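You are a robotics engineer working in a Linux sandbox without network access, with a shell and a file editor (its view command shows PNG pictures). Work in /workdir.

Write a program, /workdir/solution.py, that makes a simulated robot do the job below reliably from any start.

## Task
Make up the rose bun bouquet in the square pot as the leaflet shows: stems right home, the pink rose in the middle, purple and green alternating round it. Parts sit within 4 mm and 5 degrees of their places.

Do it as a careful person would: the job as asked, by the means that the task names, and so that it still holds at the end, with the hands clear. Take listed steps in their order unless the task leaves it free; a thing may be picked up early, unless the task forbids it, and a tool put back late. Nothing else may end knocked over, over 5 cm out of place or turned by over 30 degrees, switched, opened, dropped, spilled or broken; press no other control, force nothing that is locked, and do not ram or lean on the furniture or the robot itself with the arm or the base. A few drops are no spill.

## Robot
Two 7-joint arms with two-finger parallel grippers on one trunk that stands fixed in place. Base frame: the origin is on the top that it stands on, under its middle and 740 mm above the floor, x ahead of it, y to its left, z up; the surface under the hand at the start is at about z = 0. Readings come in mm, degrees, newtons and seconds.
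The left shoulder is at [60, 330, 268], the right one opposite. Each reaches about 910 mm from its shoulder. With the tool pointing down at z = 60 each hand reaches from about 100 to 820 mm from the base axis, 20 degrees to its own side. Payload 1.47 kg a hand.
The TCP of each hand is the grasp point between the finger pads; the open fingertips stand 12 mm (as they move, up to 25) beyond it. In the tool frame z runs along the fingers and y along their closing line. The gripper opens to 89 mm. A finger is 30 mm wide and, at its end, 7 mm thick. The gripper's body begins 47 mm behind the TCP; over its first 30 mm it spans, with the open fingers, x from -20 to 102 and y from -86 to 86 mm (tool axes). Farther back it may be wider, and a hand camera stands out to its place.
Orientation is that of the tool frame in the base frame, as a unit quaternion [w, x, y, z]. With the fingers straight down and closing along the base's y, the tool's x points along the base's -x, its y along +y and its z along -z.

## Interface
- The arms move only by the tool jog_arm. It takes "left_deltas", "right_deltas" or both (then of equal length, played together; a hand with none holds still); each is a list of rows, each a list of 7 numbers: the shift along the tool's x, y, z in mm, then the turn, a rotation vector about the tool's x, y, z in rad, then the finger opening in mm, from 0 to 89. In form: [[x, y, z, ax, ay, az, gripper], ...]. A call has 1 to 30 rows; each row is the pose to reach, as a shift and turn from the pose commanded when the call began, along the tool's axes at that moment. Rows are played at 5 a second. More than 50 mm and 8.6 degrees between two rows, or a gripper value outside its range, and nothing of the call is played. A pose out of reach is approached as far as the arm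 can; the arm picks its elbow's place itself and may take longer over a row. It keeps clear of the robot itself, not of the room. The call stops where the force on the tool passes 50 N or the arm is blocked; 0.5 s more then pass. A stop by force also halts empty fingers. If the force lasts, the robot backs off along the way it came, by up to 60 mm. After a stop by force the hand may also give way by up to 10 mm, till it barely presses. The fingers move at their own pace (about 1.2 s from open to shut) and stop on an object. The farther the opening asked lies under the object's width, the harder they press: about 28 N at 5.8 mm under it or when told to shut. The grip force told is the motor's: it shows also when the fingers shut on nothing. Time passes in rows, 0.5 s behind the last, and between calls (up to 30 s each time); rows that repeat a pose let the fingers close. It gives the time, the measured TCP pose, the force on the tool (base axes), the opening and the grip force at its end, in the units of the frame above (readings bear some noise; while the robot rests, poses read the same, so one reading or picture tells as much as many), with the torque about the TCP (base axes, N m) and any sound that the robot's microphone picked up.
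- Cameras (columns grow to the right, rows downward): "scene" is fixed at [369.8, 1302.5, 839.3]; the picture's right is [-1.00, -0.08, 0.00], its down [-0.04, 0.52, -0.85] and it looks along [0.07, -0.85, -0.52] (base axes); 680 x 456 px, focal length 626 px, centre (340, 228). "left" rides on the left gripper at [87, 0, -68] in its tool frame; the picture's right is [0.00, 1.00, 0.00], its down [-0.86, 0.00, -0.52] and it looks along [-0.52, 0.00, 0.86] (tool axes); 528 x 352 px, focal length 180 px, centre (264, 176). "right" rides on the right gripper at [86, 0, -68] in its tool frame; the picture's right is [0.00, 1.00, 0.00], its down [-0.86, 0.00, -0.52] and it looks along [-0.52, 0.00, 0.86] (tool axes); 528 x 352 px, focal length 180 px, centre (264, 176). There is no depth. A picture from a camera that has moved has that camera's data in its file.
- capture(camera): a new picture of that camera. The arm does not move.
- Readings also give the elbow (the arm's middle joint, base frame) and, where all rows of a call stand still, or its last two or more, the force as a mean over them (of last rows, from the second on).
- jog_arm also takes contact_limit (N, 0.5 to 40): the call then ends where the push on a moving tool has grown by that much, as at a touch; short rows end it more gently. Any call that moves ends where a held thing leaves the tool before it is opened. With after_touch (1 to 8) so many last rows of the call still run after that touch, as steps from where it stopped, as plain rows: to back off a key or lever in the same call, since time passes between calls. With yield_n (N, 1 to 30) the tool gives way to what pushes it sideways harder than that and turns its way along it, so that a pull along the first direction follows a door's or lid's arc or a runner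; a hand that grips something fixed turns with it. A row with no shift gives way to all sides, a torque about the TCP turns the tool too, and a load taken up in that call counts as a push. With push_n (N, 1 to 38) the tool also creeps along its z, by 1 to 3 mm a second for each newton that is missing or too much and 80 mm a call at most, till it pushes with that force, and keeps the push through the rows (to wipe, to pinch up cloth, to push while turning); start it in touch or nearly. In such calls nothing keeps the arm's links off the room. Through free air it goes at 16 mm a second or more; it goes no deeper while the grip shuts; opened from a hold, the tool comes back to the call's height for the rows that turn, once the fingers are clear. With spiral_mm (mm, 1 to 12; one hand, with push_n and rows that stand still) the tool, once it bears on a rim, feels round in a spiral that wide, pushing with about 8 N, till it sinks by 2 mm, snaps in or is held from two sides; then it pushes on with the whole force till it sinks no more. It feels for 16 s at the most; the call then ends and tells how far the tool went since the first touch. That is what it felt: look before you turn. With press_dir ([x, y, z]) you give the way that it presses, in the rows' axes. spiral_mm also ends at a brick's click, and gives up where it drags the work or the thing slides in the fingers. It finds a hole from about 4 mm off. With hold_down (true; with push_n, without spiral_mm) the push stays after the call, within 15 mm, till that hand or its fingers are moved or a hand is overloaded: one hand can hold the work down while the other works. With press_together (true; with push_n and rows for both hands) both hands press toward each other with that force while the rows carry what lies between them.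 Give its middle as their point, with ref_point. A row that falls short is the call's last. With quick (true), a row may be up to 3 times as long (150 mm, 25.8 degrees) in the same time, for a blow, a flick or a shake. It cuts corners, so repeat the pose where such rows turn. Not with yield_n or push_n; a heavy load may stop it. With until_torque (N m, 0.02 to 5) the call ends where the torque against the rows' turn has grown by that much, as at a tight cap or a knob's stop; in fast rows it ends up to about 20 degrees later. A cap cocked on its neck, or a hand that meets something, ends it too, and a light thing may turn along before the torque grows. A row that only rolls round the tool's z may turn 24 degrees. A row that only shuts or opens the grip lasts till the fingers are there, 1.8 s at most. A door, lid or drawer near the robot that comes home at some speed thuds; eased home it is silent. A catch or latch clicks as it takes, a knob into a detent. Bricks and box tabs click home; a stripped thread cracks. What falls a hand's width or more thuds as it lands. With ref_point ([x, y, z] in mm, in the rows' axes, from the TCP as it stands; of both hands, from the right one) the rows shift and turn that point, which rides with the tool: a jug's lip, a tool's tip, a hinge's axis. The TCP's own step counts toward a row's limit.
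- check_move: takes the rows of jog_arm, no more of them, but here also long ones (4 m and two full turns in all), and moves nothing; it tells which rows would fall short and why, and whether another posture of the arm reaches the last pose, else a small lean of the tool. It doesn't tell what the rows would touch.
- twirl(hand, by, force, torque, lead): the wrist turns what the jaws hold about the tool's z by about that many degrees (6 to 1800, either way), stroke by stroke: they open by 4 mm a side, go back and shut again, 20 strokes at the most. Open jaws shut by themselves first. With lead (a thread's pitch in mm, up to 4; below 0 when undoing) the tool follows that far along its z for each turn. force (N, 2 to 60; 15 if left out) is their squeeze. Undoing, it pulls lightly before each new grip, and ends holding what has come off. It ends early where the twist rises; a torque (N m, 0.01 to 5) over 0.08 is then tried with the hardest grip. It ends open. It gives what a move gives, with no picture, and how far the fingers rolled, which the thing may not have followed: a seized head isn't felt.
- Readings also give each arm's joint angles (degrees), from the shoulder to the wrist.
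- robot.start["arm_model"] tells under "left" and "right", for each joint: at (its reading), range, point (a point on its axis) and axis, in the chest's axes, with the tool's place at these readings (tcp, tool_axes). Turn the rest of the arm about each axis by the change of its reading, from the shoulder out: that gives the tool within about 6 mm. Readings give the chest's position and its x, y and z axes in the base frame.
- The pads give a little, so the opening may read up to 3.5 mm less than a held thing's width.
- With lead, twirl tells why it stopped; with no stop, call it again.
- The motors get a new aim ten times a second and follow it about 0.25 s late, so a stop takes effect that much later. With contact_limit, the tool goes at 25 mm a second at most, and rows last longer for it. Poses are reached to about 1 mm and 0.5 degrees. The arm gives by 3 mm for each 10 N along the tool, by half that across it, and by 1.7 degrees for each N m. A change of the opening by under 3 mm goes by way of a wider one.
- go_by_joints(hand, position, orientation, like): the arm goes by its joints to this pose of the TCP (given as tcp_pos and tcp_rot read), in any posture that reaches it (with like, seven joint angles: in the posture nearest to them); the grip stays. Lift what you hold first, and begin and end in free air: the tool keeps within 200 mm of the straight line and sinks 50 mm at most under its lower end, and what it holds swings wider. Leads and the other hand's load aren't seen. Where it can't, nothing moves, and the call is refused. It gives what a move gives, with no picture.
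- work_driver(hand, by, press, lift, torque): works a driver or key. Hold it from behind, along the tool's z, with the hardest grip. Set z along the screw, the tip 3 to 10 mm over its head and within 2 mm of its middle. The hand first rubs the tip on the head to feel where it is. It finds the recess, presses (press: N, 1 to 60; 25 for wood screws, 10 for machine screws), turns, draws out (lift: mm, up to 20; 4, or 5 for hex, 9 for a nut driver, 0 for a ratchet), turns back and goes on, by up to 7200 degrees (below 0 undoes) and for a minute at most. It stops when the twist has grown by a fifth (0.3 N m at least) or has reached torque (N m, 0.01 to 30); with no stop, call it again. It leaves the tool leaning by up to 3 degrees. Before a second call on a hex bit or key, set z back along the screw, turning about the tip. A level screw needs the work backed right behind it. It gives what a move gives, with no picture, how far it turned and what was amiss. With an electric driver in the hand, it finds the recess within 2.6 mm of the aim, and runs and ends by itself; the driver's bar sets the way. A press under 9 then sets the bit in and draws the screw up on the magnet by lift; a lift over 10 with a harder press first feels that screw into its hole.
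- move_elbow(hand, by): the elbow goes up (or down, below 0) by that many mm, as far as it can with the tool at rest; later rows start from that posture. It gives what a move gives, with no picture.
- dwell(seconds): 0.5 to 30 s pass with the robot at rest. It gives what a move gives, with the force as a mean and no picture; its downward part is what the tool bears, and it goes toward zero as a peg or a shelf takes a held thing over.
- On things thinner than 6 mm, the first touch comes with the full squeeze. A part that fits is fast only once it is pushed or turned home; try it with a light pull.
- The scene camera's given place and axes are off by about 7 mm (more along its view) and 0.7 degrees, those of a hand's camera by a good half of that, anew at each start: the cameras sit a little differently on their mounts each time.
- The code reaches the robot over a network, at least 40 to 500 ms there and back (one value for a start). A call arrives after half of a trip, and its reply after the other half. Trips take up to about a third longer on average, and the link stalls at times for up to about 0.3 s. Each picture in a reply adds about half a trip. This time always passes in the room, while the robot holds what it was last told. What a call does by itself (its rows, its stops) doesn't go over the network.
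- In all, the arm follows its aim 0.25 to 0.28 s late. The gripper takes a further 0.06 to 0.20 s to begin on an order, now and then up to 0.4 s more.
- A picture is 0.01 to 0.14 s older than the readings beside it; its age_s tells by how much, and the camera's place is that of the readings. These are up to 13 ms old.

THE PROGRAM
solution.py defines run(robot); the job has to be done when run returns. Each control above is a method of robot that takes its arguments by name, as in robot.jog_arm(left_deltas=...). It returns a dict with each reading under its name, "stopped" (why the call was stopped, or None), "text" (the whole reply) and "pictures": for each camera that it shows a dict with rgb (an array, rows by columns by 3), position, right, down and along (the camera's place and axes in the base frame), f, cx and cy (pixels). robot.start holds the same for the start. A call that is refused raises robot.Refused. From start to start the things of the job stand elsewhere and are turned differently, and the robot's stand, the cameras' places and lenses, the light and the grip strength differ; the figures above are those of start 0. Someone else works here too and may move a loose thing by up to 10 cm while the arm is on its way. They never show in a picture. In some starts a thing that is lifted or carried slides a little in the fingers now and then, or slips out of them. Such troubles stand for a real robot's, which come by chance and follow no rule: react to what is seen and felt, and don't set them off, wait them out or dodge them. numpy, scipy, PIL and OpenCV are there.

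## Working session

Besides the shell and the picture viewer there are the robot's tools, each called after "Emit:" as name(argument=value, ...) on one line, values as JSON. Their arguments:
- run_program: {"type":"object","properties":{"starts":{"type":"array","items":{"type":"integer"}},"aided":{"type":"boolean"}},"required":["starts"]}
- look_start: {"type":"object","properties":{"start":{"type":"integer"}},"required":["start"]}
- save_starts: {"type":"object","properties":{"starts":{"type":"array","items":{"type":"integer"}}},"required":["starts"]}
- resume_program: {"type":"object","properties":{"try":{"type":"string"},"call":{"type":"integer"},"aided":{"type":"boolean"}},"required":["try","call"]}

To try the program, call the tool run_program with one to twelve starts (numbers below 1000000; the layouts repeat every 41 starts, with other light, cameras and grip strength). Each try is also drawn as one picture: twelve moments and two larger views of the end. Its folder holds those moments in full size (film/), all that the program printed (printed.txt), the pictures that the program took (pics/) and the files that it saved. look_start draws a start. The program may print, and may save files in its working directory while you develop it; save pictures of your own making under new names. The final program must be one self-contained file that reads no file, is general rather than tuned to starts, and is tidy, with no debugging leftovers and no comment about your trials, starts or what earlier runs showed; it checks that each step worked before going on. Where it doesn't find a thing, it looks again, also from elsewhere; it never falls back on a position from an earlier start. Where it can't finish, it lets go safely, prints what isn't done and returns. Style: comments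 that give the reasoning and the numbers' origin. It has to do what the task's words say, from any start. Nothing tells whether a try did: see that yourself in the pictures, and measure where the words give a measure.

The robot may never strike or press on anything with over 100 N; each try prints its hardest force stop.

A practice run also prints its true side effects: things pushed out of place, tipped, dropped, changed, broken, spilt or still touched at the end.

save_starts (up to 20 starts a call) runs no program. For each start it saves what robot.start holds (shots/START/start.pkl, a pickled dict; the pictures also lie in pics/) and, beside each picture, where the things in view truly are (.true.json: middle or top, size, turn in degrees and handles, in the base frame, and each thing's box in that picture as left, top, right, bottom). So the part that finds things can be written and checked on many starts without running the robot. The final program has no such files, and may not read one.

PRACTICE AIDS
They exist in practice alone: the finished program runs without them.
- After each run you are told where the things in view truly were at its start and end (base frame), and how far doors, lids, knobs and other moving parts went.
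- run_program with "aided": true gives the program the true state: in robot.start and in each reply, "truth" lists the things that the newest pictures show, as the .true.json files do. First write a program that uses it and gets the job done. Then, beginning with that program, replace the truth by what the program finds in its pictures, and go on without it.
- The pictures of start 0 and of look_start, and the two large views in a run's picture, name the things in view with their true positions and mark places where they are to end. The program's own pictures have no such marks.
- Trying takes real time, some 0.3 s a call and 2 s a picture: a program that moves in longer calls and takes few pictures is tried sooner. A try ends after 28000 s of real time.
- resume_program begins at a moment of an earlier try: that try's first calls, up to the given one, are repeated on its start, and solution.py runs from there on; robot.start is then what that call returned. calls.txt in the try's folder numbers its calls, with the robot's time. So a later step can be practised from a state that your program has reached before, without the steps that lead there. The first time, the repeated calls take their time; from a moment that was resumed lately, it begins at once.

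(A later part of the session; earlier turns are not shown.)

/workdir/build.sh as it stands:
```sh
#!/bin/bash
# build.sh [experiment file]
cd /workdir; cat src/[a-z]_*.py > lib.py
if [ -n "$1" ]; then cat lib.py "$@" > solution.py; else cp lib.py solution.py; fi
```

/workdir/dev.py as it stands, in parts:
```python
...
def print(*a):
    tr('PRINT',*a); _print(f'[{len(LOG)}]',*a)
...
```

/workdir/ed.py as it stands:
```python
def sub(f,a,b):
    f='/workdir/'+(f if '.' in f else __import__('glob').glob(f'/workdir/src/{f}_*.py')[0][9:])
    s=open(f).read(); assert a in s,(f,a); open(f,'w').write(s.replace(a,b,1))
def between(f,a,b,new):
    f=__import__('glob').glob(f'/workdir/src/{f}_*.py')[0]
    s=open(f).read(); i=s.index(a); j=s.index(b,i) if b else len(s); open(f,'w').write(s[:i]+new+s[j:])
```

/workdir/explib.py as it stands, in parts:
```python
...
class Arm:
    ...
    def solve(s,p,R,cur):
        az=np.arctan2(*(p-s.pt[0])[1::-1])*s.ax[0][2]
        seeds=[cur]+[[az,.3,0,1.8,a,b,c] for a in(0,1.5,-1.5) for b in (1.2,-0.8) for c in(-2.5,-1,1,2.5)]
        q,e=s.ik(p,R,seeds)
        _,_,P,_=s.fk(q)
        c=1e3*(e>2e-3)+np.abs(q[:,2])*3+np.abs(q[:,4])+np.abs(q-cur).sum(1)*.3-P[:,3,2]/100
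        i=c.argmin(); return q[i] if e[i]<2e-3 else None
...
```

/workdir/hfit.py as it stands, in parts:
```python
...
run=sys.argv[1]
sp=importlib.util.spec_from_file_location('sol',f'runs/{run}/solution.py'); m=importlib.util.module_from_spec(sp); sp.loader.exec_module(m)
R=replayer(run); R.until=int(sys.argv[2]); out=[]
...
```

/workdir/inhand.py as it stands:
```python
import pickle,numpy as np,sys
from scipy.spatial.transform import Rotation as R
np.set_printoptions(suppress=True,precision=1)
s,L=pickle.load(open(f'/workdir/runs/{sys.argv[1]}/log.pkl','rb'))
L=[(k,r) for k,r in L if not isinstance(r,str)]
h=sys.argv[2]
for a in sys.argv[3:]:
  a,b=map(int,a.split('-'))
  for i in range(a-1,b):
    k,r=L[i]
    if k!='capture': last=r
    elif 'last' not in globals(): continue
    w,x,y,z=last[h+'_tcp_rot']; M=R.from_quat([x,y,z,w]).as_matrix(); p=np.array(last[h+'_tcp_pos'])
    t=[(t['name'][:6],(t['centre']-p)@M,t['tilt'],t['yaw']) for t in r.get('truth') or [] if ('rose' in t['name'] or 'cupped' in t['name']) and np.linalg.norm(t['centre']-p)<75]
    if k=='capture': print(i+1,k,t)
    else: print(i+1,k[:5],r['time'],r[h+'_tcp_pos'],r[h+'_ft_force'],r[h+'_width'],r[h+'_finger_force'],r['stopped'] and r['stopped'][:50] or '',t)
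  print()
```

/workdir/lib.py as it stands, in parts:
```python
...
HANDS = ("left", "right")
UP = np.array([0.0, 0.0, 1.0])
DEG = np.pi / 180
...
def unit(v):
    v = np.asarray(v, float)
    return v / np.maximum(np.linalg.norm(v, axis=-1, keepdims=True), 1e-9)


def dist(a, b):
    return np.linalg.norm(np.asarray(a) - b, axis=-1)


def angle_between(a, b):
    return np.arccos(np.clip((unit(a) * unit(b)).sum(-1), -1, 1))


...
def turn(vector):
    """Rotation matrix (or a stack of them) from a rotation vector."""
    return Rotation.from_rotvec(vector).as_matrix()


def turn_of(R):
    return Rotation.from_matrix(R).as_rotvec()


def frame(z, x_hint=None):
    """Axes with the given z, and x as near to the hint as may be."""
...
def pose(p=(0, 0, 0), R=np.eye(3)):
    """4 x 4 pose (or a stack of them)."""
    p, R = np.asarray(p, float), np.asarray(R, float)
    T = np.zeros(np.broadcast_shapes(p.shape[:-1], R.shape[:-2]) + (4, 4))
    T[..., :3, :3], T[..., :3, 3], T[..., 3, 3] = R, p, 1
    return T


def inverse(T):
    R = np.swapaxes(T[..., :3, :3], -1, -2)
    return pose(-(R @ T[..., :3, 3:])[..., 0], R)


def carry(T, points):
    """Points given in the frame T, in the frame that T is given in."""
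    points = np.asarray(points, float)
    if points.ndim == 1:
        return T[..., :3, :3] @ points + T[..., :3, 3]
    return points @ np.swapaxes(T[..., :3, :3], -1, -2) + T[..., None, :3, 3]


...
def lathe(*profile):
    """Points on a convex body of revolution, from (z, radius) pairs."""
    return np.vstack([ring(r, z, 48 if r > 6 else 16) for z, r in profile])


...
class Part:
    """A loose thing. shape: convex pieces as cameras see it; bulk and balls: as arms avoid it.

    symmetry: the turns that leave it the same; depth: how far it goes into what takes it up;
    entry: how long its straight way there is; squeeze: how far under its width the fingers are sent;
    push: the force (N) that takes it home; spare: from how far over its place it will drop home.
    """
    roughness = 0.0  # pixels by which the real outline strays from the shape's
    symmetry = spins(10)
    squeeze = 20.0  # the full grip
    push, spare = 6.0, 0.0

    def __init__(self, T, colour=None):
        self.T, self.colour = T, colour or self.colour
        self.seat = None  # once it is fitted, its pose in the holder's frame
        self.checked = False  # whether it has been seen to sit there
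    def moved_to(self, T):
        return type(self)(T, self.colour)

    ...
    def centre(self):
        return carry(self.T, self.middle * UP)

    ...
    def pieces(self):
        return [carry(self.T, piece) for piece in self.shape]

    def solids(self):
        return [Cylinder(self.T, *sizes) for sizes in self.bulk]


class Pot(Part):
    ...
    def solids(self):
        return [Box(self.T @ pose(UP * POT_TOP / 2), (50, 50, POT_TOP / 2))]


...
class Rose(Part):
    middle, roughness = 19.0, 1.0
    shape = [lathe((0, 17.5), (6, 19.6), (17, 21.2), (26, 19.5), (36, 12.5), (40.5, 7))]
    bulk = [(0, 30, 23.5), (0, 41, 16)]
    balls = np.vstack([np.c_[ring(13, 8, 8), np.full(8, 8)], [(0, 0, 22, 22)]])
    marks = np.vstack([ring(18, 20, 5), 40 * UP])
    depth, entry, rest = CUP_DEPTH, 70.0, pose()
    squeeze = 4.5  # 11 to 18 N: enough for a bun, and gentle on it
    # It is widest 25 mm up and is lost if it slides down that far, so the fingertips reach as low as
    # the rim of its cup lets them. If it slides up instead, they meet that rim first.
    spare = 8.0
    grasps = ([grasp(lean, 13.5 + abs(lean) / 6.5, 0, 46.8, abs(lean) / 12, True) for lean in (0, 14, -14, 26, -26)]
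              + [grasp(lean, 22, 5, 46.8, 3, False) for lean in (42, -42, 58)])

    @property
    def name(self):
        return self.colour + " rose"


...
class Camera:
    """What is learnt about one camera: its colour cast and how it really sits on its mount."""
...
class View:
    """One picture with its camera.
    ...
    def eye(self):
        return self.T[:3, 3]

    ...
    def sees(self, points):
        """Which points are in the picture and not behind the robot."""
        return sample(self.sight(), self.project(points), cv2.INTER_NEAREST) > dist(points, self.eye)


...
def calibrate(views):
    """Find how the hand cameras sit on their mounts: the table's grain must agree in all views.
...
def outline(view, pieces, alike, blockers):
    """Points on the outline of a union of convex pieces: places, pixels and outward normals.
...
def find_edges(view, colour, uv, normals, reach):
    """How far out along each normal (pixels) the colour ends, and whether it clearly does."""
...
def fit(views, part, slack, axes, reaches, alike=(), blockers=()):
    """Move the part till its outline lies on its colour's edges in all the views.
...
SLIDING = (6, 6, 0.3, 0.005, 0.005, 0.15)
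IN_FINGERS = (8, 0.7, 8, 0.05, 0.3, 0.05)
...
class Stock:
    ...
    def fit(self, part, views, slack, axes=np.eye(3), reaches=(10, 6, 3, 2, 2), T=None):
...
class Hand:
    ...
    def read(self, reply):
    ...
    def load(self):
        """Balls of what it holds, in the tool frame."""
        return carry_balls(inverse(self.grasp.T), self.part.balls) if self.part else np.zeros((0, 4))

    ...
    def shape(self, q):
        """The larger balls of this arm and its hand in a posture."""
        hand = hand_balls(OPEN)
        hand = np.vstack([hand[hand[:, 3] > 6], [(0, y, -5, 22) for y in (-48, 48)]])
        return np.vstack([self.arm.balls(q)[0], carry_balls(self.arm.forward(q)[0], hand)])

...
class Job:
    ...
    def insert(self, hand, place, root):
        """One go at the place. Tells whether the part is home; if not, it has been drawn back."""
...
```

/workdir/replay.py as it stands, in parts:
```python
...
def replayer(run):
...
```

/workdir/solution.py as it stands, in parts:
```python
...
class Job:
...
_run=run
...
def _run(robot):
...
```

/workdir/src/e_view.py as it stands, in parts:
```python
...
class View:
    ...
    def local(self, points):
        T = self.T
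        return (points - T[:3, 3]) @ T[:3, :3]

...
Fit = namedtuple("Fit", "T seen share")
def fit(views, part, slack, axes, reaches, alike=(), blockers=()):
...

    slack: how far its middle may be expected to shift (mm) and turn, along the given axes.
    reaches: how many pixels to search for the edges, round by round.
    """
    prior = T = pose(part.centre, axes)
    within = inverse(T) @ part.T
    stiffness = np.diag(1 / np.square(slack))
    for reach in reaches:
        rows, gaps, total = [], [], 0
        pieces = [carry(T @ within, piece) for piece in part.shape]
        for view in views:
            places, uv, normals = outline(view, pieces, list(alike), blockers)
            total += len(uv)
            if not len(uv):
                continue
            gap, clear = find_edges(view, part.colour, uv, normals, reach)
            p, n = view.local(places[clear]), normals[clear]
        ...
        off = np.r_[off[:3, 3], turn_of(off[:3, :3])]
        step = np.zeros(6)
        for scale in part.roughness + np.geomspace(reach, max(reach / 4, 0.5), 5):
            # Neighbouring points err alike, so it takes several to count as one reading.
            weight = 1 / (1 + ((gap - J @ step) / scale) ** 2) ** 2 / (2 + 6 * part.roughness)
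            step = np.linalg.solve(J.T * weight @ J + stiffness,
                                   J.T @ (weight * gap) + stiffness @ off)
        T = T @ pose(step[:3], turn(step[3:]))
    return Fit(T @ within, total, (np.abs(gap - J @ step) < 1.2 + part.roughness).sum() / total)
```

View /workdir/v/a.png

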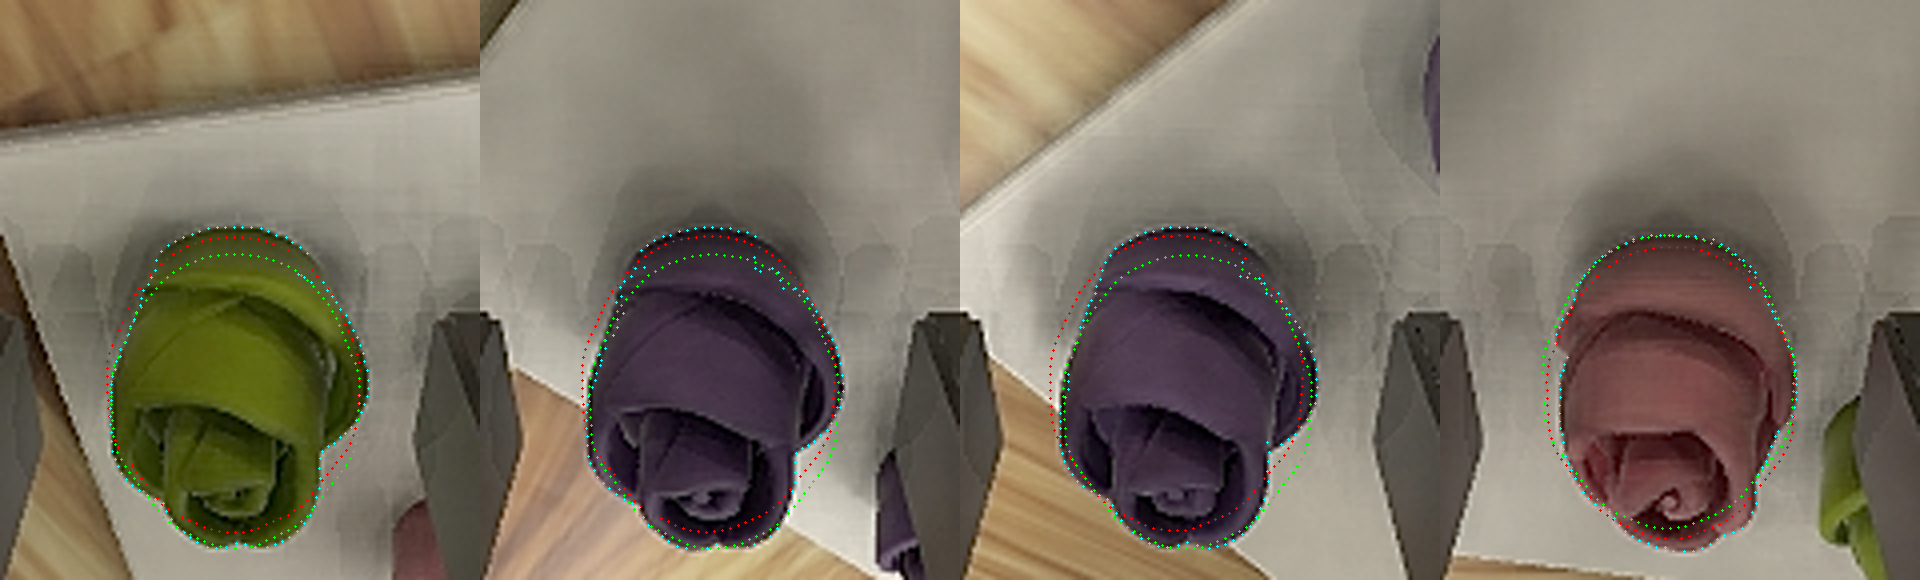

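```bash
cd /workdir; cat replay.py; cat > roseshape.py <<'E'
import sys,pickle,glob,os,json
exec(open('lib.py').read()); np.set_printoptions(suppress=True,precision=1)
def P(run): return [f for f in sorted(glob.glob(f'runs/{run}/pics/*.png'),key=lambda f:int(os.path.basename(f).split('_')[0])) if not os.path.basename(f).startswith('000')]
def views_of(run):
    s,L=pickle.load(open(f'runs/{run}/log.pkl','rb')); files=P(run)
    cams={h:Camera(s['pictures'][h],s[h+'_tcp_pos']) for h in HANDS}; V=[]; w={h:89 for h in HANDS}; i=0
    for k,r in L:
        if isinstance(r,str): continue
        if k!='capture':
            for h in HANDS: w[h]=r.get(h+'_width',w[h])
            continue
        c=list(r['pictures'])[0]; i+=1
        if c=='scene': continue
        pic=dict(r['pictures'][c]); pic['rgb']=cv2.imread(files[i-1])[...,::-1].copy()
        v=View(pic,cams[c],w[c]); v.truth=r.get('truth') or []; v.i=i-1; V.append(v)
    f=f'v/cal_{run}.pkl'
    if os.path.exists(f):
        for h,m in pickle.load(open(f,'rb')).items(): cams[h].mount=m
    else:
        calibrate(V[:18]); pickle.dump({h:c.mount for h,c in cams.items()},open(f,'wb'))
    return V
if __name__=='__main__':
  out=[]
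  for run in ('014_start1','014_start10','014_start14','013_start26'):
    for v in views_of(run):
        roses=[t for t in v.truth if 'steamed' in t['name']]
        for t in roses:
            c=np.array(t['centre']); col=t['name'].split()[0]
            if t['tilt']>1 or dist(c,v.eye)>300 or not v.sees(c[None])[0]: continue
            T=pose(c-20.5*UP,turn(UP*t['yaw']*DEG)); part=Rose(T,col)
            others=[Rose(pose(np.array(o['centre'])-20.5*UP),o['name'].split()[0]) for o in roses if o is not t]
            p,uv,n=outline(v,part.pieces(),[q for o in others if o.colour==col for q in o.pieces()],[s for o in others for s in o.solids()])
            if len(p)<30: continue
            gap,clear=find_edges(v,col,uv,n,6); e=(uv+gap[:,None]*n)[clear]
            rays=unit(np.c_[(e-v.centre)/v.f,np.ones(len(e))]@v.T[:3,:3].T)
            out.append(dict(run=run,i=v.i,eye=carry(inverse(T),v.eye),rays=rays@T[:3,:3],full=clear.sum()/max(1,len(outline(View(v.picture,v.camera),part.pieces(),[],[])[0]))))
  pickle.dump(out,open('v/roserays.pkl','wb')); print(len(out))
E
time python3 roseshape.py
```

```text
# replay.py run  -> runs the run's own solution.py (or, with 'new', the present one) against the logged replies
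import sys,pickle,glob,cv2,os
def replayer(run):
    start,LOG=pickle.load(open(f'runs/{run}/log.pkl','rb'))
    pics=[f for f in sorted(glob.glob(f'runs/{run}/pics/*.png'),key=lambda f:int(os.path.basename(f).split('_')[0])) if not os.path.basename(f).startswith('000')]
    class Stop(BaseException): pass
    class R:
        class Refused(Exception): pass
        def __init__(s): s.start=start; s.i=0; s.p=0; s.until=1e9; s.Stop=Stop
        def __getattr__(s,k):
            def g(**kw):
                if s.i>=min(len(LOG),s.until): raise Stop()
                k0,r=LOG[s.i]; s.i+=1
                assert k0==k,(s.i,k0,k)
                if isinstance(r,str): raise s.Refused(r)
                if k=='capture':
                    r=dict(r); r['pictures']={c:dict(p,rgb=cv2.imread(pics[s.p])[...,::-1].copy()) for c,p in r['pictures'].items()}; s.p+=1
                return r
            return g
    return R()
252
real	0m28.817s
user	0m32.299s
sys	0m2.269s
```

```bash
cd /workdir; cat > /tmp/e.py <<'E'
import pickle,os; os.chdir('/workdir'); exec(open('lib.py').read()); np.set_printoptions(suppress=True,precision=1,linewidth=200)
D=[d for d in pickle.load(open('v/roserays.pkl','rb')) if d['full']>0.88]
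print(len(D))
N=[];H=[]
for d in D:
    w=unit(20*UP-d['eye']); F=frame(w); r=d['rays']@F; uv=r[:,:2]/r[:,2:]
    for a in np.arange(0,360,10)*DEG:
        m=np.array([np.cos(a),np.sin(a)]); h=np.sort(uv@m)[-1]
        n=unit(F@np.r_[m,-h]); N.append(n); H.append(n@(d['eye']-20*UP))
N=np.array(N);H=np.array(H); el=np.degrees(np.arcsin(N[:,2])); az=np.degrees(np.arctan2(N[:,1],N[:,0]))
M=Rose.shape[0]-20*UP; h0=(N@M.T).max(1)
for e in range(-50,70,10):
    k=np.abs(el-e)<5
    if k.sum()>5: print(e,k.sum(),np.median(H[k]).round(1),'model',np.median(h0[k]).round(1),'sd',(H-h0)[k].std().round(1),np.array([np.median((H-h0)[kk]) if kk.sum()>2 else np.nan for a in range(-165,180,30) for kk in [k&(np.abs(az-a)<15)]]))
pickle.dump((N,H),open('/tmp/NH.pkl','wb'))
E
python3 /tmp/e.py
```

```text
219
-50 166 27.3 model 26.5 sd 0.8 [ 0.5 -0.5  0.   0.   0.4  0.5  0.8  1.3  1.4  2.   1.7  1.4]
-40 346 27.0 model 26.2 sd 1.5 [ 0.6 -0.6 -0.2 -0.  -0.2  0.3  0.7  1.3  1.9  2.   1.8  1.4]
-30 642 25.8 model 25.1 sd 1.5 [ 0.7 -0.3 -0.3  0.1 -0.   0.2  0.8  1.3  1.9  2.1  2.   1.5]
-20 857 23.8 model 23.3 sd 1.8 [ 0.6 -0.8 -0.3 -0.2 -0.4 -0.2  0.1  0.9  1.4  1.5  1.5  1.4]
-10 873 21.7 model 21.7 sd 1.9 [-0.6 -1.7 -1.5 -1.2 -1.1 -0.8 -0.7  0.4  1.   1.6  1.5  0.8]
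0 1007 20.7 model 21.2 sd 1.8 [-1.7 -2.  -1.6 -1.  -0.9 -0.8 -0.6  1.1  1.5  2.4  2.1  0.3]
10 944 20.5 model 20.4 sd 2.4 [-1.9 -1.2 -0.4 -0.1 -0.1 -0.5 -0.   1.2  2.2  2.7  2.  -0.5]
20 864 20.4 model 20.4 sd 2.1 [-1.5 -0.8  0.2  0.3 -0.  -1.2 -0.8  0.8  1.4  1.7  1.  -1. ]
30 784 20.1 model 19.9 sd 2.3 [-0.9  0.   0.6  0.7  0.2 -0.1  0.6  0.5  0.8  0.8  0.4  0. ]
40 596 20.4 model 19.8 sd 1.7 [-0.6 -0.   0.3  0.5  0.7  1.7  2.1  1.6  0.8  0.6  0.9  0.3]
50 490 21.3 model 20.3 sd 1.8 [0.1 0.1 0.4 1.4 1.7 2.3 2.8 2.2 1.  0.5 0.6 0.5]
60 233 22.0 model 21.1 sd 0.9 [ 0.2  0.3  0.4  1.3  1.6  2.1  2.4  1.9  0.5 -0.1  0.5  0.7]
```

```bash
cd /workdir; cat ed.py; python3 - <<'E'
from ed import *
sub('c','''    roughness = 0.0  # pixels by which the real outline strays from the shape's''','''    roughness = 0.0  # mm by which the real outline strays from the shape's''')
sub('c','''    middle, roughness = 19.0, 1.0
    shape = [lathe((0, 17.5), (6, 19.6), (17, 21.2), (26, 19.5), (36, 12.5), (40.5, 7))]''','''    middle, roughness = 19.0, 1.5
    shape = [lathe((0, 18.4), (6, 19.8), (17, 20.9), (26, 19.7), (37, 12.8), (41.3, 7.5))]''')
between('e','''        rows, gaps, total = [], [], 0''','''    return Fit(T @ within, total, (np''','''        rows, gaps, strays, total = [], [], [], 0
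        pieces = [carry(T @ within, piece) for piece in part.shape]
        for view in views:
            places, uv, normals = outline(view, pieces, list(alike), blockers)
            total += len(uv)
            if not len(uv):
                continue
            stray = part.roughness * view.f / dist(view.eye, T[:3, 3])  # in pixels
            gap, clear = find_edges(view, part.colour, uv, normals, reach + round(stray))
            p, n = view.local(places[clear]), normals[clear]
            pull = np.c_[n, -(n * p[:, :2]).sum(1) / p[:, 2]] * view.f / p[:, 2:]
            pull = pull @ view.T[:3, :3].T @ T[:3, :3]
            rows.append(np.c_[pull, np.cross(carry(inverse(T), places[clear]), pull)])
            gaps.append(gap[clear])
            strays.append(np.full(clear.sum(), stray))
        if sum(map(len, gaps)) < 8:
            return Fit(part.T, total, 0.0)
        J, gap, stray = map(np.concatenate, (rows, gaps, strays))
        off = inverse(T) @ prior
        off = np.r_[off[:3, 3], turn_of(off[:3, :3])]
        step = np.zeros(6)
        for scale in np.geomspace(reach, max(reach / 4, 0.5), 5):
            # Neighbouring points err alike, so it takes several to count as one reading.
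            weight = 1 / (1 + ((gap - J @ step) / (scale + 3 * stray)) ** 2) ** 2 / (2 + 4 * stray ** 2)
            step = np.linalg.solve(J.T * weight @ J + stiffness,
                                   J.T @ (weight * gap) + stiffness @ off)
        T = T @ pose(step[:3], turn(step[3:]))
''')
E
tail -12 src/e_view.py
```

```text
def sub(f,a,b):
    f='/workdir/'+(f if '.' in f else __import__('glob').glob(f'/workdir/src/{f}_*.py')[0][9:])
    s=open(f).read(); assert a in s,(f,a); open(f,'w').write(s.replace(a,b,1))
def between(f,a,b,new):
    f=__import__('glob').glob(f'/workdir/src/{f}_*.py')[0]
    s=open(f).read(); i=s.index(a); j=s.index(b,i) if b else len(s); open(f,'w').write(s[:i]+new+s[j:])
        J, gap, stray = map(np.concatenate, (rows, gaps, strays))
        off = inverse(T) @ prior
        off = np.r_[off[:3, 3], turn_of(off[:3, :3])]
        step = np.zeros(6)
        for scale in np.geomspace(reach, max(reach / 4, 0.5), 5):
            # Neighbouring points err alike, so it takes several to count as one reading.
            weight = 1 / (1 + ((gap - J @ step) / (scale + 3 * stray)) ** 2) ** 2 / (2 + 4 * stray ** 2)
            step = np.linalg.solve(J.T * weight @ J + stiffness,
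                                   J.T @ (weight * gap) + stiffness @ off)
        T = T @ pose(step[:3], turn(step[3:]))
    return Fit(T @ within, total, (np.abs(gap - J @ step) < 1.2 + part.roughness).sum() / total)
```

```bash
cd /workdir; python3 -c "
from ed import *
sub('e','< 1.2 + part.roughness)','< 1.2 + stray)')"; ./build.sh; cat > /tmp/f.py <<'E'
import os; os.chdir('/workdir'); import sys; sys.path.insert(0,'.')
from roseshape import *
R=[]
for run in ('014_start1','014_start10','014_start14'):
    for v in views_of(run):
        roses=[t for t in v.truth if 'steamed' in t['name']]
        for t in roses:
            c=np.array(t['centre']); col=t['name'].split()[0]
            if t['tilt']>1 or dist(c,v.eye)>300 or not v.sees(c[None])[0]: continue
            part=Rose(pose(c-20.8*UP),col)
            others=[Rose(pose(np.array(o['centre'])-20.5*UP),o['name'].split()[0]) for o in roses if o is not t]
            r=fit([v],part,SLIDING,np.eye(3),(10,6,3,2,2),[q for o in others if o.colour==col for q in o.pieces()],[s for o in others for s in o.solids()])
            if r.seen>40: R.append((dist(c,v.eye),dist(r.T[:3,3],part.T[:3,3]),r.share))
            if dist(c,v.eye)<140 and v.width<55:
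                r=fit([View(v.picture,v.camera)],part,(8,.7,8,.03,.03,.03),v.tool[:3,:3],(10,6,3,2,2)); print(run,v.i,'in hand',(r.T[:3,3]-part.T[:3,3])@v.tool[:3,:3],round(r.share,2))
R=np.array(R)
for a,b in ((0,140),(140,200),(200,300)):
    k=(R[:,0]>a)&(R[:,0]<=b); print(a,k.sum(),np.percentile(R[k,1],[50,90,100]),100*np.percentile(R[k,2],[0,10,50]))
E
python3 /tmp/f.py
```

```text
014_start1 22 in hand [-0.1 -0.5  0.3] 1.0
014_start1 23 in hand [-0.6 -0.7  0.5] 0.98
014_start1 28 in hand [ 0.1  1.4 -2.4] 0.98
014_start1 29 in hand [ 0.7  1.2 -2.1] 0.97
014_start1 42 in hand [-3.4 -0.2  2.6] 0.95
014_start1 49 in hand [ 0.3  1.3 -1.7] 0.95
014_start10 22 in hand [-3.  -0.6  2.7] 0.98
014_start10 23 in hand [-3.6 -0.9  2.5] 0.99
014_start10 28 in hand [-2.6 -0.4  2.2] 0.98
014_start14 37 in hand [0.5 0.  0.2] 0.92
0 32 [1.2 1.9 2.5] [69.  83.5 94.2]
140 77 [1.3 2.  4.1] [47.1 85.5 97.8]
200 62 [1.2 1.9 2.9] [66.7 86.4 96.2]
```

```bash
cd /workdir; cat > /tmp/g.py <<'E'
import os; os.chdir('/workdir'); import sys; sys.path.insert(0,'.')
from roseshape import *
from itertools import combinations
import time
def test(V,c,col,label):
    r0=fit(V,Rose(pose(c-19*UP),col),(6,6,6,.03,.03,.03),np.eye(3),(10,6,3,2,2)); c=carry(r0.T,19*UP)
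    res=[]
    for tilt in (75,115):
        for a in range(0,360,30):
            R=turn(a*DEG*UP)@turn([0,tilt*DEG,0]); r=fit(V,Rose(pose(c,R)@pose(-19*UP),col),(6,6,6,.2,.2,.2),np.eye(3),(4,3,2))
            z=r.T[:3,2]; res.append((round(r.share,2),round(np.degrees(np.arccos(z[2]))),round(np.degrees(np.arctan2(z[1],z[0]))),round(carry(r.T,19*UP)[2])))
    print(label,f'upright {r0.share:.2f} z {c[2]:.0f}',sorted(res)[::-1][:5])
for run in ('014_start1','014_start10','014_start14'):
    for col,t,ds in pickle.load(open(f'runs/{run}/drops.pkl','rb')):
        V=[]
        for d in ds:
            cam=Camera.__new__(Camera); cam.mount,cam.cast,cam.offset=d['mount'],d['cast'],d['offset']; V.append(View(d['pic'],cam,d['width'],d['body']))
        print(run,t)
        for k in ((0,1),(1,2),(2,3),(0,1,2),(0,1,2,3)): test([V[i] for i in k],np.array(t['centre']),col,k)
V={v.i:v for v in views_of('014_start14')}
for i,c,col in ((21,(210,-150,29),'green'),(25,(334,-59,29),'purple'),(29,(297,4,29),'purple'),(33,(253,-73,29),'pink')): test([V[i],V[i+1]],np.array(c,float),col,'UP')
E
time python3 /tmp/g.py
```

```text
014_start1 {'name': 'pink steamed rose', 'centre': [173.0, 313.0, 23.0], 'size': [49.0, 49.0, 41.0], 'yaw': 53.0, 'tilt': 74, 'foot_top_z': [-11.0, 57.0]}
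(0, 1) upright 0.72 z 22 [(np.float64(0.93), 77, -40, 22), (np.float64(0.92), 77, -38, 22), (np.float64(0.91), 76, -33, 22), (np.float64(0.81), 134, 120, 20), (np.float64(0.81), 109, -41, 18)]
(1, 2) upright 0.66 z 22 [(np.float64(0.93), 107, 150, 20), (np.float64(0.92), 111, 137, 21), (np.float64(0.92), 75, -29, 23), (np.float64(0.91), 90, 149, 21), (np.float64(0.91), 76, -34, 23)]
(2, 3) upright 0.56 z 28 [(np.float64(0.9), 74, -41, 23), (np.float64(0.88), 92, -16, 23), (np.float64(0.88), 81, -29, 22), (np.float64(0.87), 85, -18, 23), (np.float64(0.85), 94, -25, 23)]
(0, 1, 2) upright 0.70 z 22 [(np.float64(0.93), 75, -32, 22), (np.float64(0.92), 76, -39, 22), (np.float64(0.91), 76, -37, 22), (np.float64(0.87), 105, -39, 20), (np.float64(0.87), 103, -43, 20)]
(0, 1, 2, 3) upright 0.61 z 23 [(np.float64(0.9), 76, -39, 23), (np.float64(0.88), 79, -31, 22), (np.float64(0.88), 79, -33, 22), (np.float64(0.78), 102, -41, 21), (np.float64(0.77), 103, -37, 21)]
014_start10 {'name': 'green steamed rose', 'centre': [246.0, 127.0, 24.0], 'size': [49.0, 49.0, 41.0], 'yaw': 151.0, 'tilt': 115, 'foot_top_z': [-12.0, 59.0]}
(0, 1) upright 0.74 z 25 [(np.float64(0.95), 114, -128, 23), (np.float64(0.93), 114, -125, 23), (np.float64(0.93), 114, -130, 23), (np.float64(0.93), 97, -126, 24), (np.float64(0.91), 88, -132, 23)]
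(1, 2) upright 0.67 z 23 [(np.float64(0.93), 117, -136, 24), (np.float64(0.92), 114, -128, 23), (np.float64(0.88), 111, -123, 23), (np.float64(0.85), 91, -119, 24), (np.float64(0.81), 124, -168, 21)]
(2, 3) upright 0.54 z 23 [(np.float64(0.86), 116, -124, 23), (np.float64(0.86), 114, -126, 23), (np.float64(0.84), 119, -133, 23), (np.float64(0.7), 100, -123, 24), (np.float64(0.7), 82, 161, 23)]
(0, 1, 2) upright 0.63 z 24 [(np.float64(0.93), 114, -127, 23), (np.float64(0.92), 117, -134, 24), (np.float64(0.91), 114, -126, 23), (np.float64(0.87), 99, -126, 24), (np.float64(0.82), 93, -129, 24)]
(0, 1, 2, 3) upright 0.61 z 23 [(np.float64(0.9), 114, -126, 23), (np.float64(0.9), 114, -127, 23), (np.float64(0.89), 114, -127, 23), (np.float64(0.84), 101, -125, 24), (np.float64(0.81), 98, -128, 24)]
014_start14 {'name': 'pink steamed rose', 'centre': [227.0, 474.0, 23.0], 'size': [49.0, 49.0, 41.0], 'yaw': 10.0, 'tilt': 74, 'foot_top_z': [-12.0, 58.0]}
(0, 1) upright 0.54 z 22 [(np.float64(0.77), 75, -119, 22), (np.float64(0.77), 75, -122, 22), (np.float64(0.74), 97, -115, 23), (np.float64(0.68), 115, 109, 23), (np.float64(0.67), 68, -100, 23)]
(1, 2) upright 0.85 z 24 [(np.float64(0.94), 96, -118, 23), (np.float64(0.91), 77, -114, 24), (np.float64(0.91), 76, -121, 24), (np.float64(0.9), 75, -118, 24), (np.float64(0.83), 129, 99, 20)]
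(2, 3) upright 0.68 z 22 [(np.float64(0.92), 74, -120, 24), (np.float64(0.9), 74, -119, 24), (np.float64(0.88), 78, -113, 23), (np.float64(0.86), 80, -119, 24), (np.float64(0.74), 94, -128, 24)]
(0, 1, 2) upright 0.67 z 24 [(np.float64(0.82), 96, -117, 23), (np.float64(0.82), 73, -121, 23), (np.float64(0.82), 72, -118, 23), (np.float64(0.77), 70, -104, 23), (np.float64(0.73), 130, 101, 21)]
(0, 1, 2, 3) upright 0.54 z 23 [(np.float64(0.83), 74, -119, 23), (np.float64(0.82), 73, -120, 23), (np.float64(0.79), 74, -113, 23), (np.float64(0.76), 93, -118, 24), (np.float64(0.66), 105, -100, 21)]
UP upright 1.00 z 27 [(np.float64(0.9), 100, 154, 21), (np.float64(0.9), 86, 148, 21), (np.float64(0.9), 85, 161, 21), (np.float64(0.9), 85, 155, 21), (np.float64(0.87), 99, 164, 21)]
UP upright 0.96 z 27 [(np.float64(0.89), 144, -130, 21), (np.float64(0.79), 86, -166, 23), (np.float64(0.77), 84, -153, 23), (np.float64(0.76), 108, -20, 23), (np.float64(0.75), 78, -56, 22)]
UP upright 0.98 z 27 [(np.float64(0.86), 99, 95, 21), (np.float64(0.85), 80, 99, 20), (np.float64(0.84), 77, 111, 20), (np.float64(0.83), 104, -99, 27), (np.float64(0.81), 109, 117, 21)]
UP upright 0.96 z 28 [(np.float64(0.82), 87, -22, 21), (np.float64(0.81), 110, -18, 23), (np.float64(0.78), 110, -14, 23), (np.float64(0.74), 120, -155, 20), (np.float64(0.74), 110, 10, 25)]
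real	0m3.999s
user	0m4.145s
sys	0m0.048s
```

```bash
cd /workdir; cat > /tmp/h.py <<'E'
import os; os.chdir('/workdir'); import sys; sys.path.insert(0,'.')
from roseshape import *
R=[]
for run in ('014_start1','014_start10','014_start14'):
    V=views_of(run)
    for v,w in zip(V[18:],V[19:]):
        if v.width<80 or w.width<80: continue
        roses=[t for t in v.truth if 'steamed' in t['name']]
        for t in roses:
            c=np.array(t['centre']); col=t['name'].split()[0]
            if t['tilt']>1 or not any(dist(c,o['centre'])<2 for o in w.truth) or max(dist(c,v.eye),dist(c,w.eye))>300 or angle_between(v.eye-c,w.eye-c)<.5: continue
            part=Rose(pose(c-20.8*UP),col)
            others=[Rose(pose(np.array(o['centre'])-20.5*UP),o['name'].split()[0]) for o in roses if o is not t]
            row=[]
            for sl in (.03,.1,.2):
                r=fit([v,w],part,(6,6,6,sl,sl,sl),np.eye(3),(10,6,3,2,2),[q for o in others if o.colour==col for q in o.pieces()],[s for o in others for s in o.solids()])
                p=part.moved_to(r.T); row+=[dist(p.centre[:2],part.centre[:2]),abs(p.centre[2]-part.centre[2]),p.tilt/DEG,100*r.share]
            R.append(row)
    for v in V:
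      for t in v.truth:
        c=np.array(t['centre'])
        if 'steamed' in t['name'] and dist(c,v.eye)<140 and v.width<55:
            part=Rose(pose(c-20.8*UP),t['name'].split()[0])
            r=fit([View(v.picture,v.camera)],part,IN_FINGERS,v.tool[:3,:3],(10,6,3,2,2)); print(run,v.i,'in hand',(part.moved_to(r.T).centre-part.centre)@v.tool[:3,:3],turn_of(r.T[:3,:3])@v.tool[:3,:3]/DEG,round(r.share,2))
print(len(R)); print(np.percentile(R,[0,10,50,90,100],axis=0))
E
time python3 /tmp/h.py
```

```text
014_start1 22 in hand [ 2.3 -0.5 -1.7] [ 0.  -8.8  0.1] 0.99
014_start1 23 in hand [ 1.6 -0.7 -1.3] [ 0. -8.  0.] 0.99
014_start1 28 in hand [-0.6  1.1 -1.8] [-1.5  2.8  0.3] 0.94
014_start1 29 in hand [ 0.2  1.  -1.7] [-1.1  2.   0.2] 0.98
014_start1 34 in hand [-2.1 -0.6 -0.3] [2.7 9.3 0.2] 0.87
014_start1 35 in hand [-3.8  0.5  1.8] [ -2.2 -15.5   1.1] 0.86
014_start1 42 in hand [-3.5 -0.2  2.8] [0.1 0.3 0. ] 0.95
014_start1 49 in hand [-0.3  1.1 -1.3] [-1.5  2.5 -0.2] 0.95
014_start10 22 in hand [-2.5 -0.5  2.3] [ 0.1 -2.   0.1] 0.98
014_start10 23 in hand [-2.6 -0.8  1.8] [ 0.3 -4.  -0.1] 0.99
014_start10 28 in hand [-2.1 -0.4  1.7] [-0.4 -2.3 -0.1] 0.98
014_start14 37 in hand [-3.9  0.2  3.7] [ 1.  18.3 -0.1] 1.0
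24
[[  0.3   0.    0.2  70.9   0.1   0.    1.2  74.7   0.8   0.    2.2  80.1]
 [  0.7   0.1   0.4  80.8   0.8   0.1   1.8  83.3   0.9   0.    2.9  83.6]
 [  1.3   0.5   0.8  94.1   1.3   0.4   3.9  93.2   1.3   0.2   6.   93.6]
 [  1.6   1.    2.6 100.    1.6   1.   10.8  99.8   2.    1.   12.9 100. ]
 [  2.4   1.2   3.5 100.    2.3   1.2  18.  100.    2.5   2.   27.8 100. ]]
real	0m1.960s
user	0m2.064s
sys	0m0.088s
```

```bash
cd /workdir; python3 - <<'E'
import pickle,numpy as np
s,L=pickle.load(open('runs/014_start1/log.pkl','rb'))
L=[(k,r) for k,r in L if not isinstance(r,str)]
for i in range(99,108):
    k,r=L[i]
    if k!='capture': print(i+1,k,r['time'],r['right_tcp_pos'],r['right_tcp_rot'],r['right_joint angles'],r['right_width'],r['right_ft_force'],[l for l in r['text'].split('\n') if not l.startswith(('left','right','chest','time'))])
print(s['arm_model']['right']['range'])
E
sed -n 100,108p runs/014_start1/calls.txt | cut -c1-300; python3 inhand.py 014_start1 right 103-106 116-119
```

```text
100 go_by_joints 223.1 [181.5, 179.1, 106.6] [-0.001, 0.501, 0.866, 0.0] [73.7, 18.6, 3.1, 114.2, -1.2, 47.2, -42.5] 64.6 [0.2, -0.1, 0.0] []
102 jog_arm 227.6 [182.6, 179.1, 35.5] [0.001, 0.5, 0.866, 0.0] [73.3, 26.6, 3.3, 115.9, -2.6, 37.6, -41.7] 64.6 [0.8, -0.1, 0.8] []
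104 jog_arm 230.7 [182.5, 179.1, 35.5] [0.001, 0.5, 0.866, 0.0] [73.3, 26.6, 3.3, 115.9, -2.6, 37.6, -41.7] 48.1 [0.0, 0.4, 0.2] []
105 jog_arm 233.3 [180.5, 178.0, 127.7] [0.001, 0.5, 0.866, 0.0] [72.1, 16.6, 4.9, 113.3, -1.9, 50.3, -42.0] 48.1 [-0.4, -0.2, -0.4] []
106 jog_arm 234.6 [180.5, 178.1, 127.5] [0.001, 0.5, 0.866, 0.0] [72.1, 16.6, 4.9, 113.3, -1.9, 50.3, -41.9] 48.1 [-0.2, 0.0, -0.7] []
107 go_by_joints 239.0 [459.5, -23.5, 116.4] [-0.141, 0.753, 0.633, -0.114] [33.6, 25.2, -2.4, 101.4, 15.9, 70.0, -56.5] 48.1 [0.2, -0.2, -1.0] []
[[-175.0, 175.0], [-116.0, 118.0], [-175.0, 175.0], [-3.0, 181.0], [-175.0, 175.0], [-95.0, 178.0], [-175.0, 175.0]]
100 223.1 s go_by_joints
101 223.5 s capture
102 227.6 s jog_arm
103 228.1 s capture
104 230.7 s jog_arm
105 233.3 s jog_arm
106 234.6 s jog_arm
107 239.0 s go_by_joints
108 239.4 s capture
104 jog_a 230.7 [182.5, 179.1, 35.5] [0.0, 0.4, 0.2] 48.1 15.3  [('purple', array([ 1.1,  0. , 14.5]), 0, -85.0)]
105 jog_a 233.3 [180.5, 178.0, 127.7] [-0.4, -0.2, -0.4] 48.1 15.7  [('purple', array([ 1.1,  0.1, 14.7]), 0, -85.0)]
106 jog_a 234.6 [180.5, 178.1, 127.5] [-0.2, 0.0, -0.7] 48.1 15.0  [('purple', array([ 1.1,  0. , 15.5]), 0, -85.0)]

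116 capture []
117 jog_a 255.6 [431.3, -7.5, 44.5] [-0.2, 0.6, -0.2] 47.4 13.1  [('purple', array([-1.7, -0.2, 15.5]), 0, -42.0)]
118 jog_a 258.4 [431.8, -8.4, 134.7] [0.7, 0.3, 0.3] 41.8 0.1 stopped in row 8 (right hand): the held thing left []
119 jog_a 259.8 [431.8, -8.5, 134.5] [0.2, -0.2, -0.1] 41.8 0.1  []
```

```bash
cd /workdir; cat > /tmp/i.py <<'E'
import os,sys,importlib.util,traceback; os.chdir('/workdir'); sys.path.insert(0,'.')
from replay import replayer
run='014_start1'
sp=importlib.util.spec_from_file_location('sol',f'runs/{run}/solution.py'); m=importlib.util.module_from_spec(sp); sp.loader.exec_module(m)
R=replayer(run); R.until=107
f=m.Job.lay_down
def g(*a):
    try: return f(*a)
    except Exception: traceback.print_exc(); raise
m.Job.lay_down=g
try: m._run(R)
except R.Stop: pass
E
time python3 /tmp/i.py 2>&1 | tail -20
```

```text
During handling of the above exception, another exception occurred:

Traceback (most recent call last):
  File "/tmp/i.py", line 8, in g
    try: return f(*a)
                ~^^^^
  File "/workdir/runs/014_start1/solution.py", line 2114, in g
    t=time.process_time(); r=f(*a,**k)
                             ~^^^^^^^^
  File "/workdir/runs/014_start1/solution.py", line 1967, in lay_down
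    hand.go(stroke.q)
    ~~~~~~~^^^^^^^^^^
  File "/workdir/runs/014_start1/solution.py", line 1427, in go
    for q in self.route(goal, self.obstacles()):
             ~~~~~~~~~~^^^^^^^^^^^^^^^^^^^^^^^^
  File "/workdir/runs/014_start1/solution.py", line 1412, in route
    raise Hitch(f"no free way for the {self.name} arm")
sol.Hitch: no free way for the right arm
[0] T the right hand fell short (out of reach)
real	0m23.104s
user	0m30.078s
sys	0m0.817s
```

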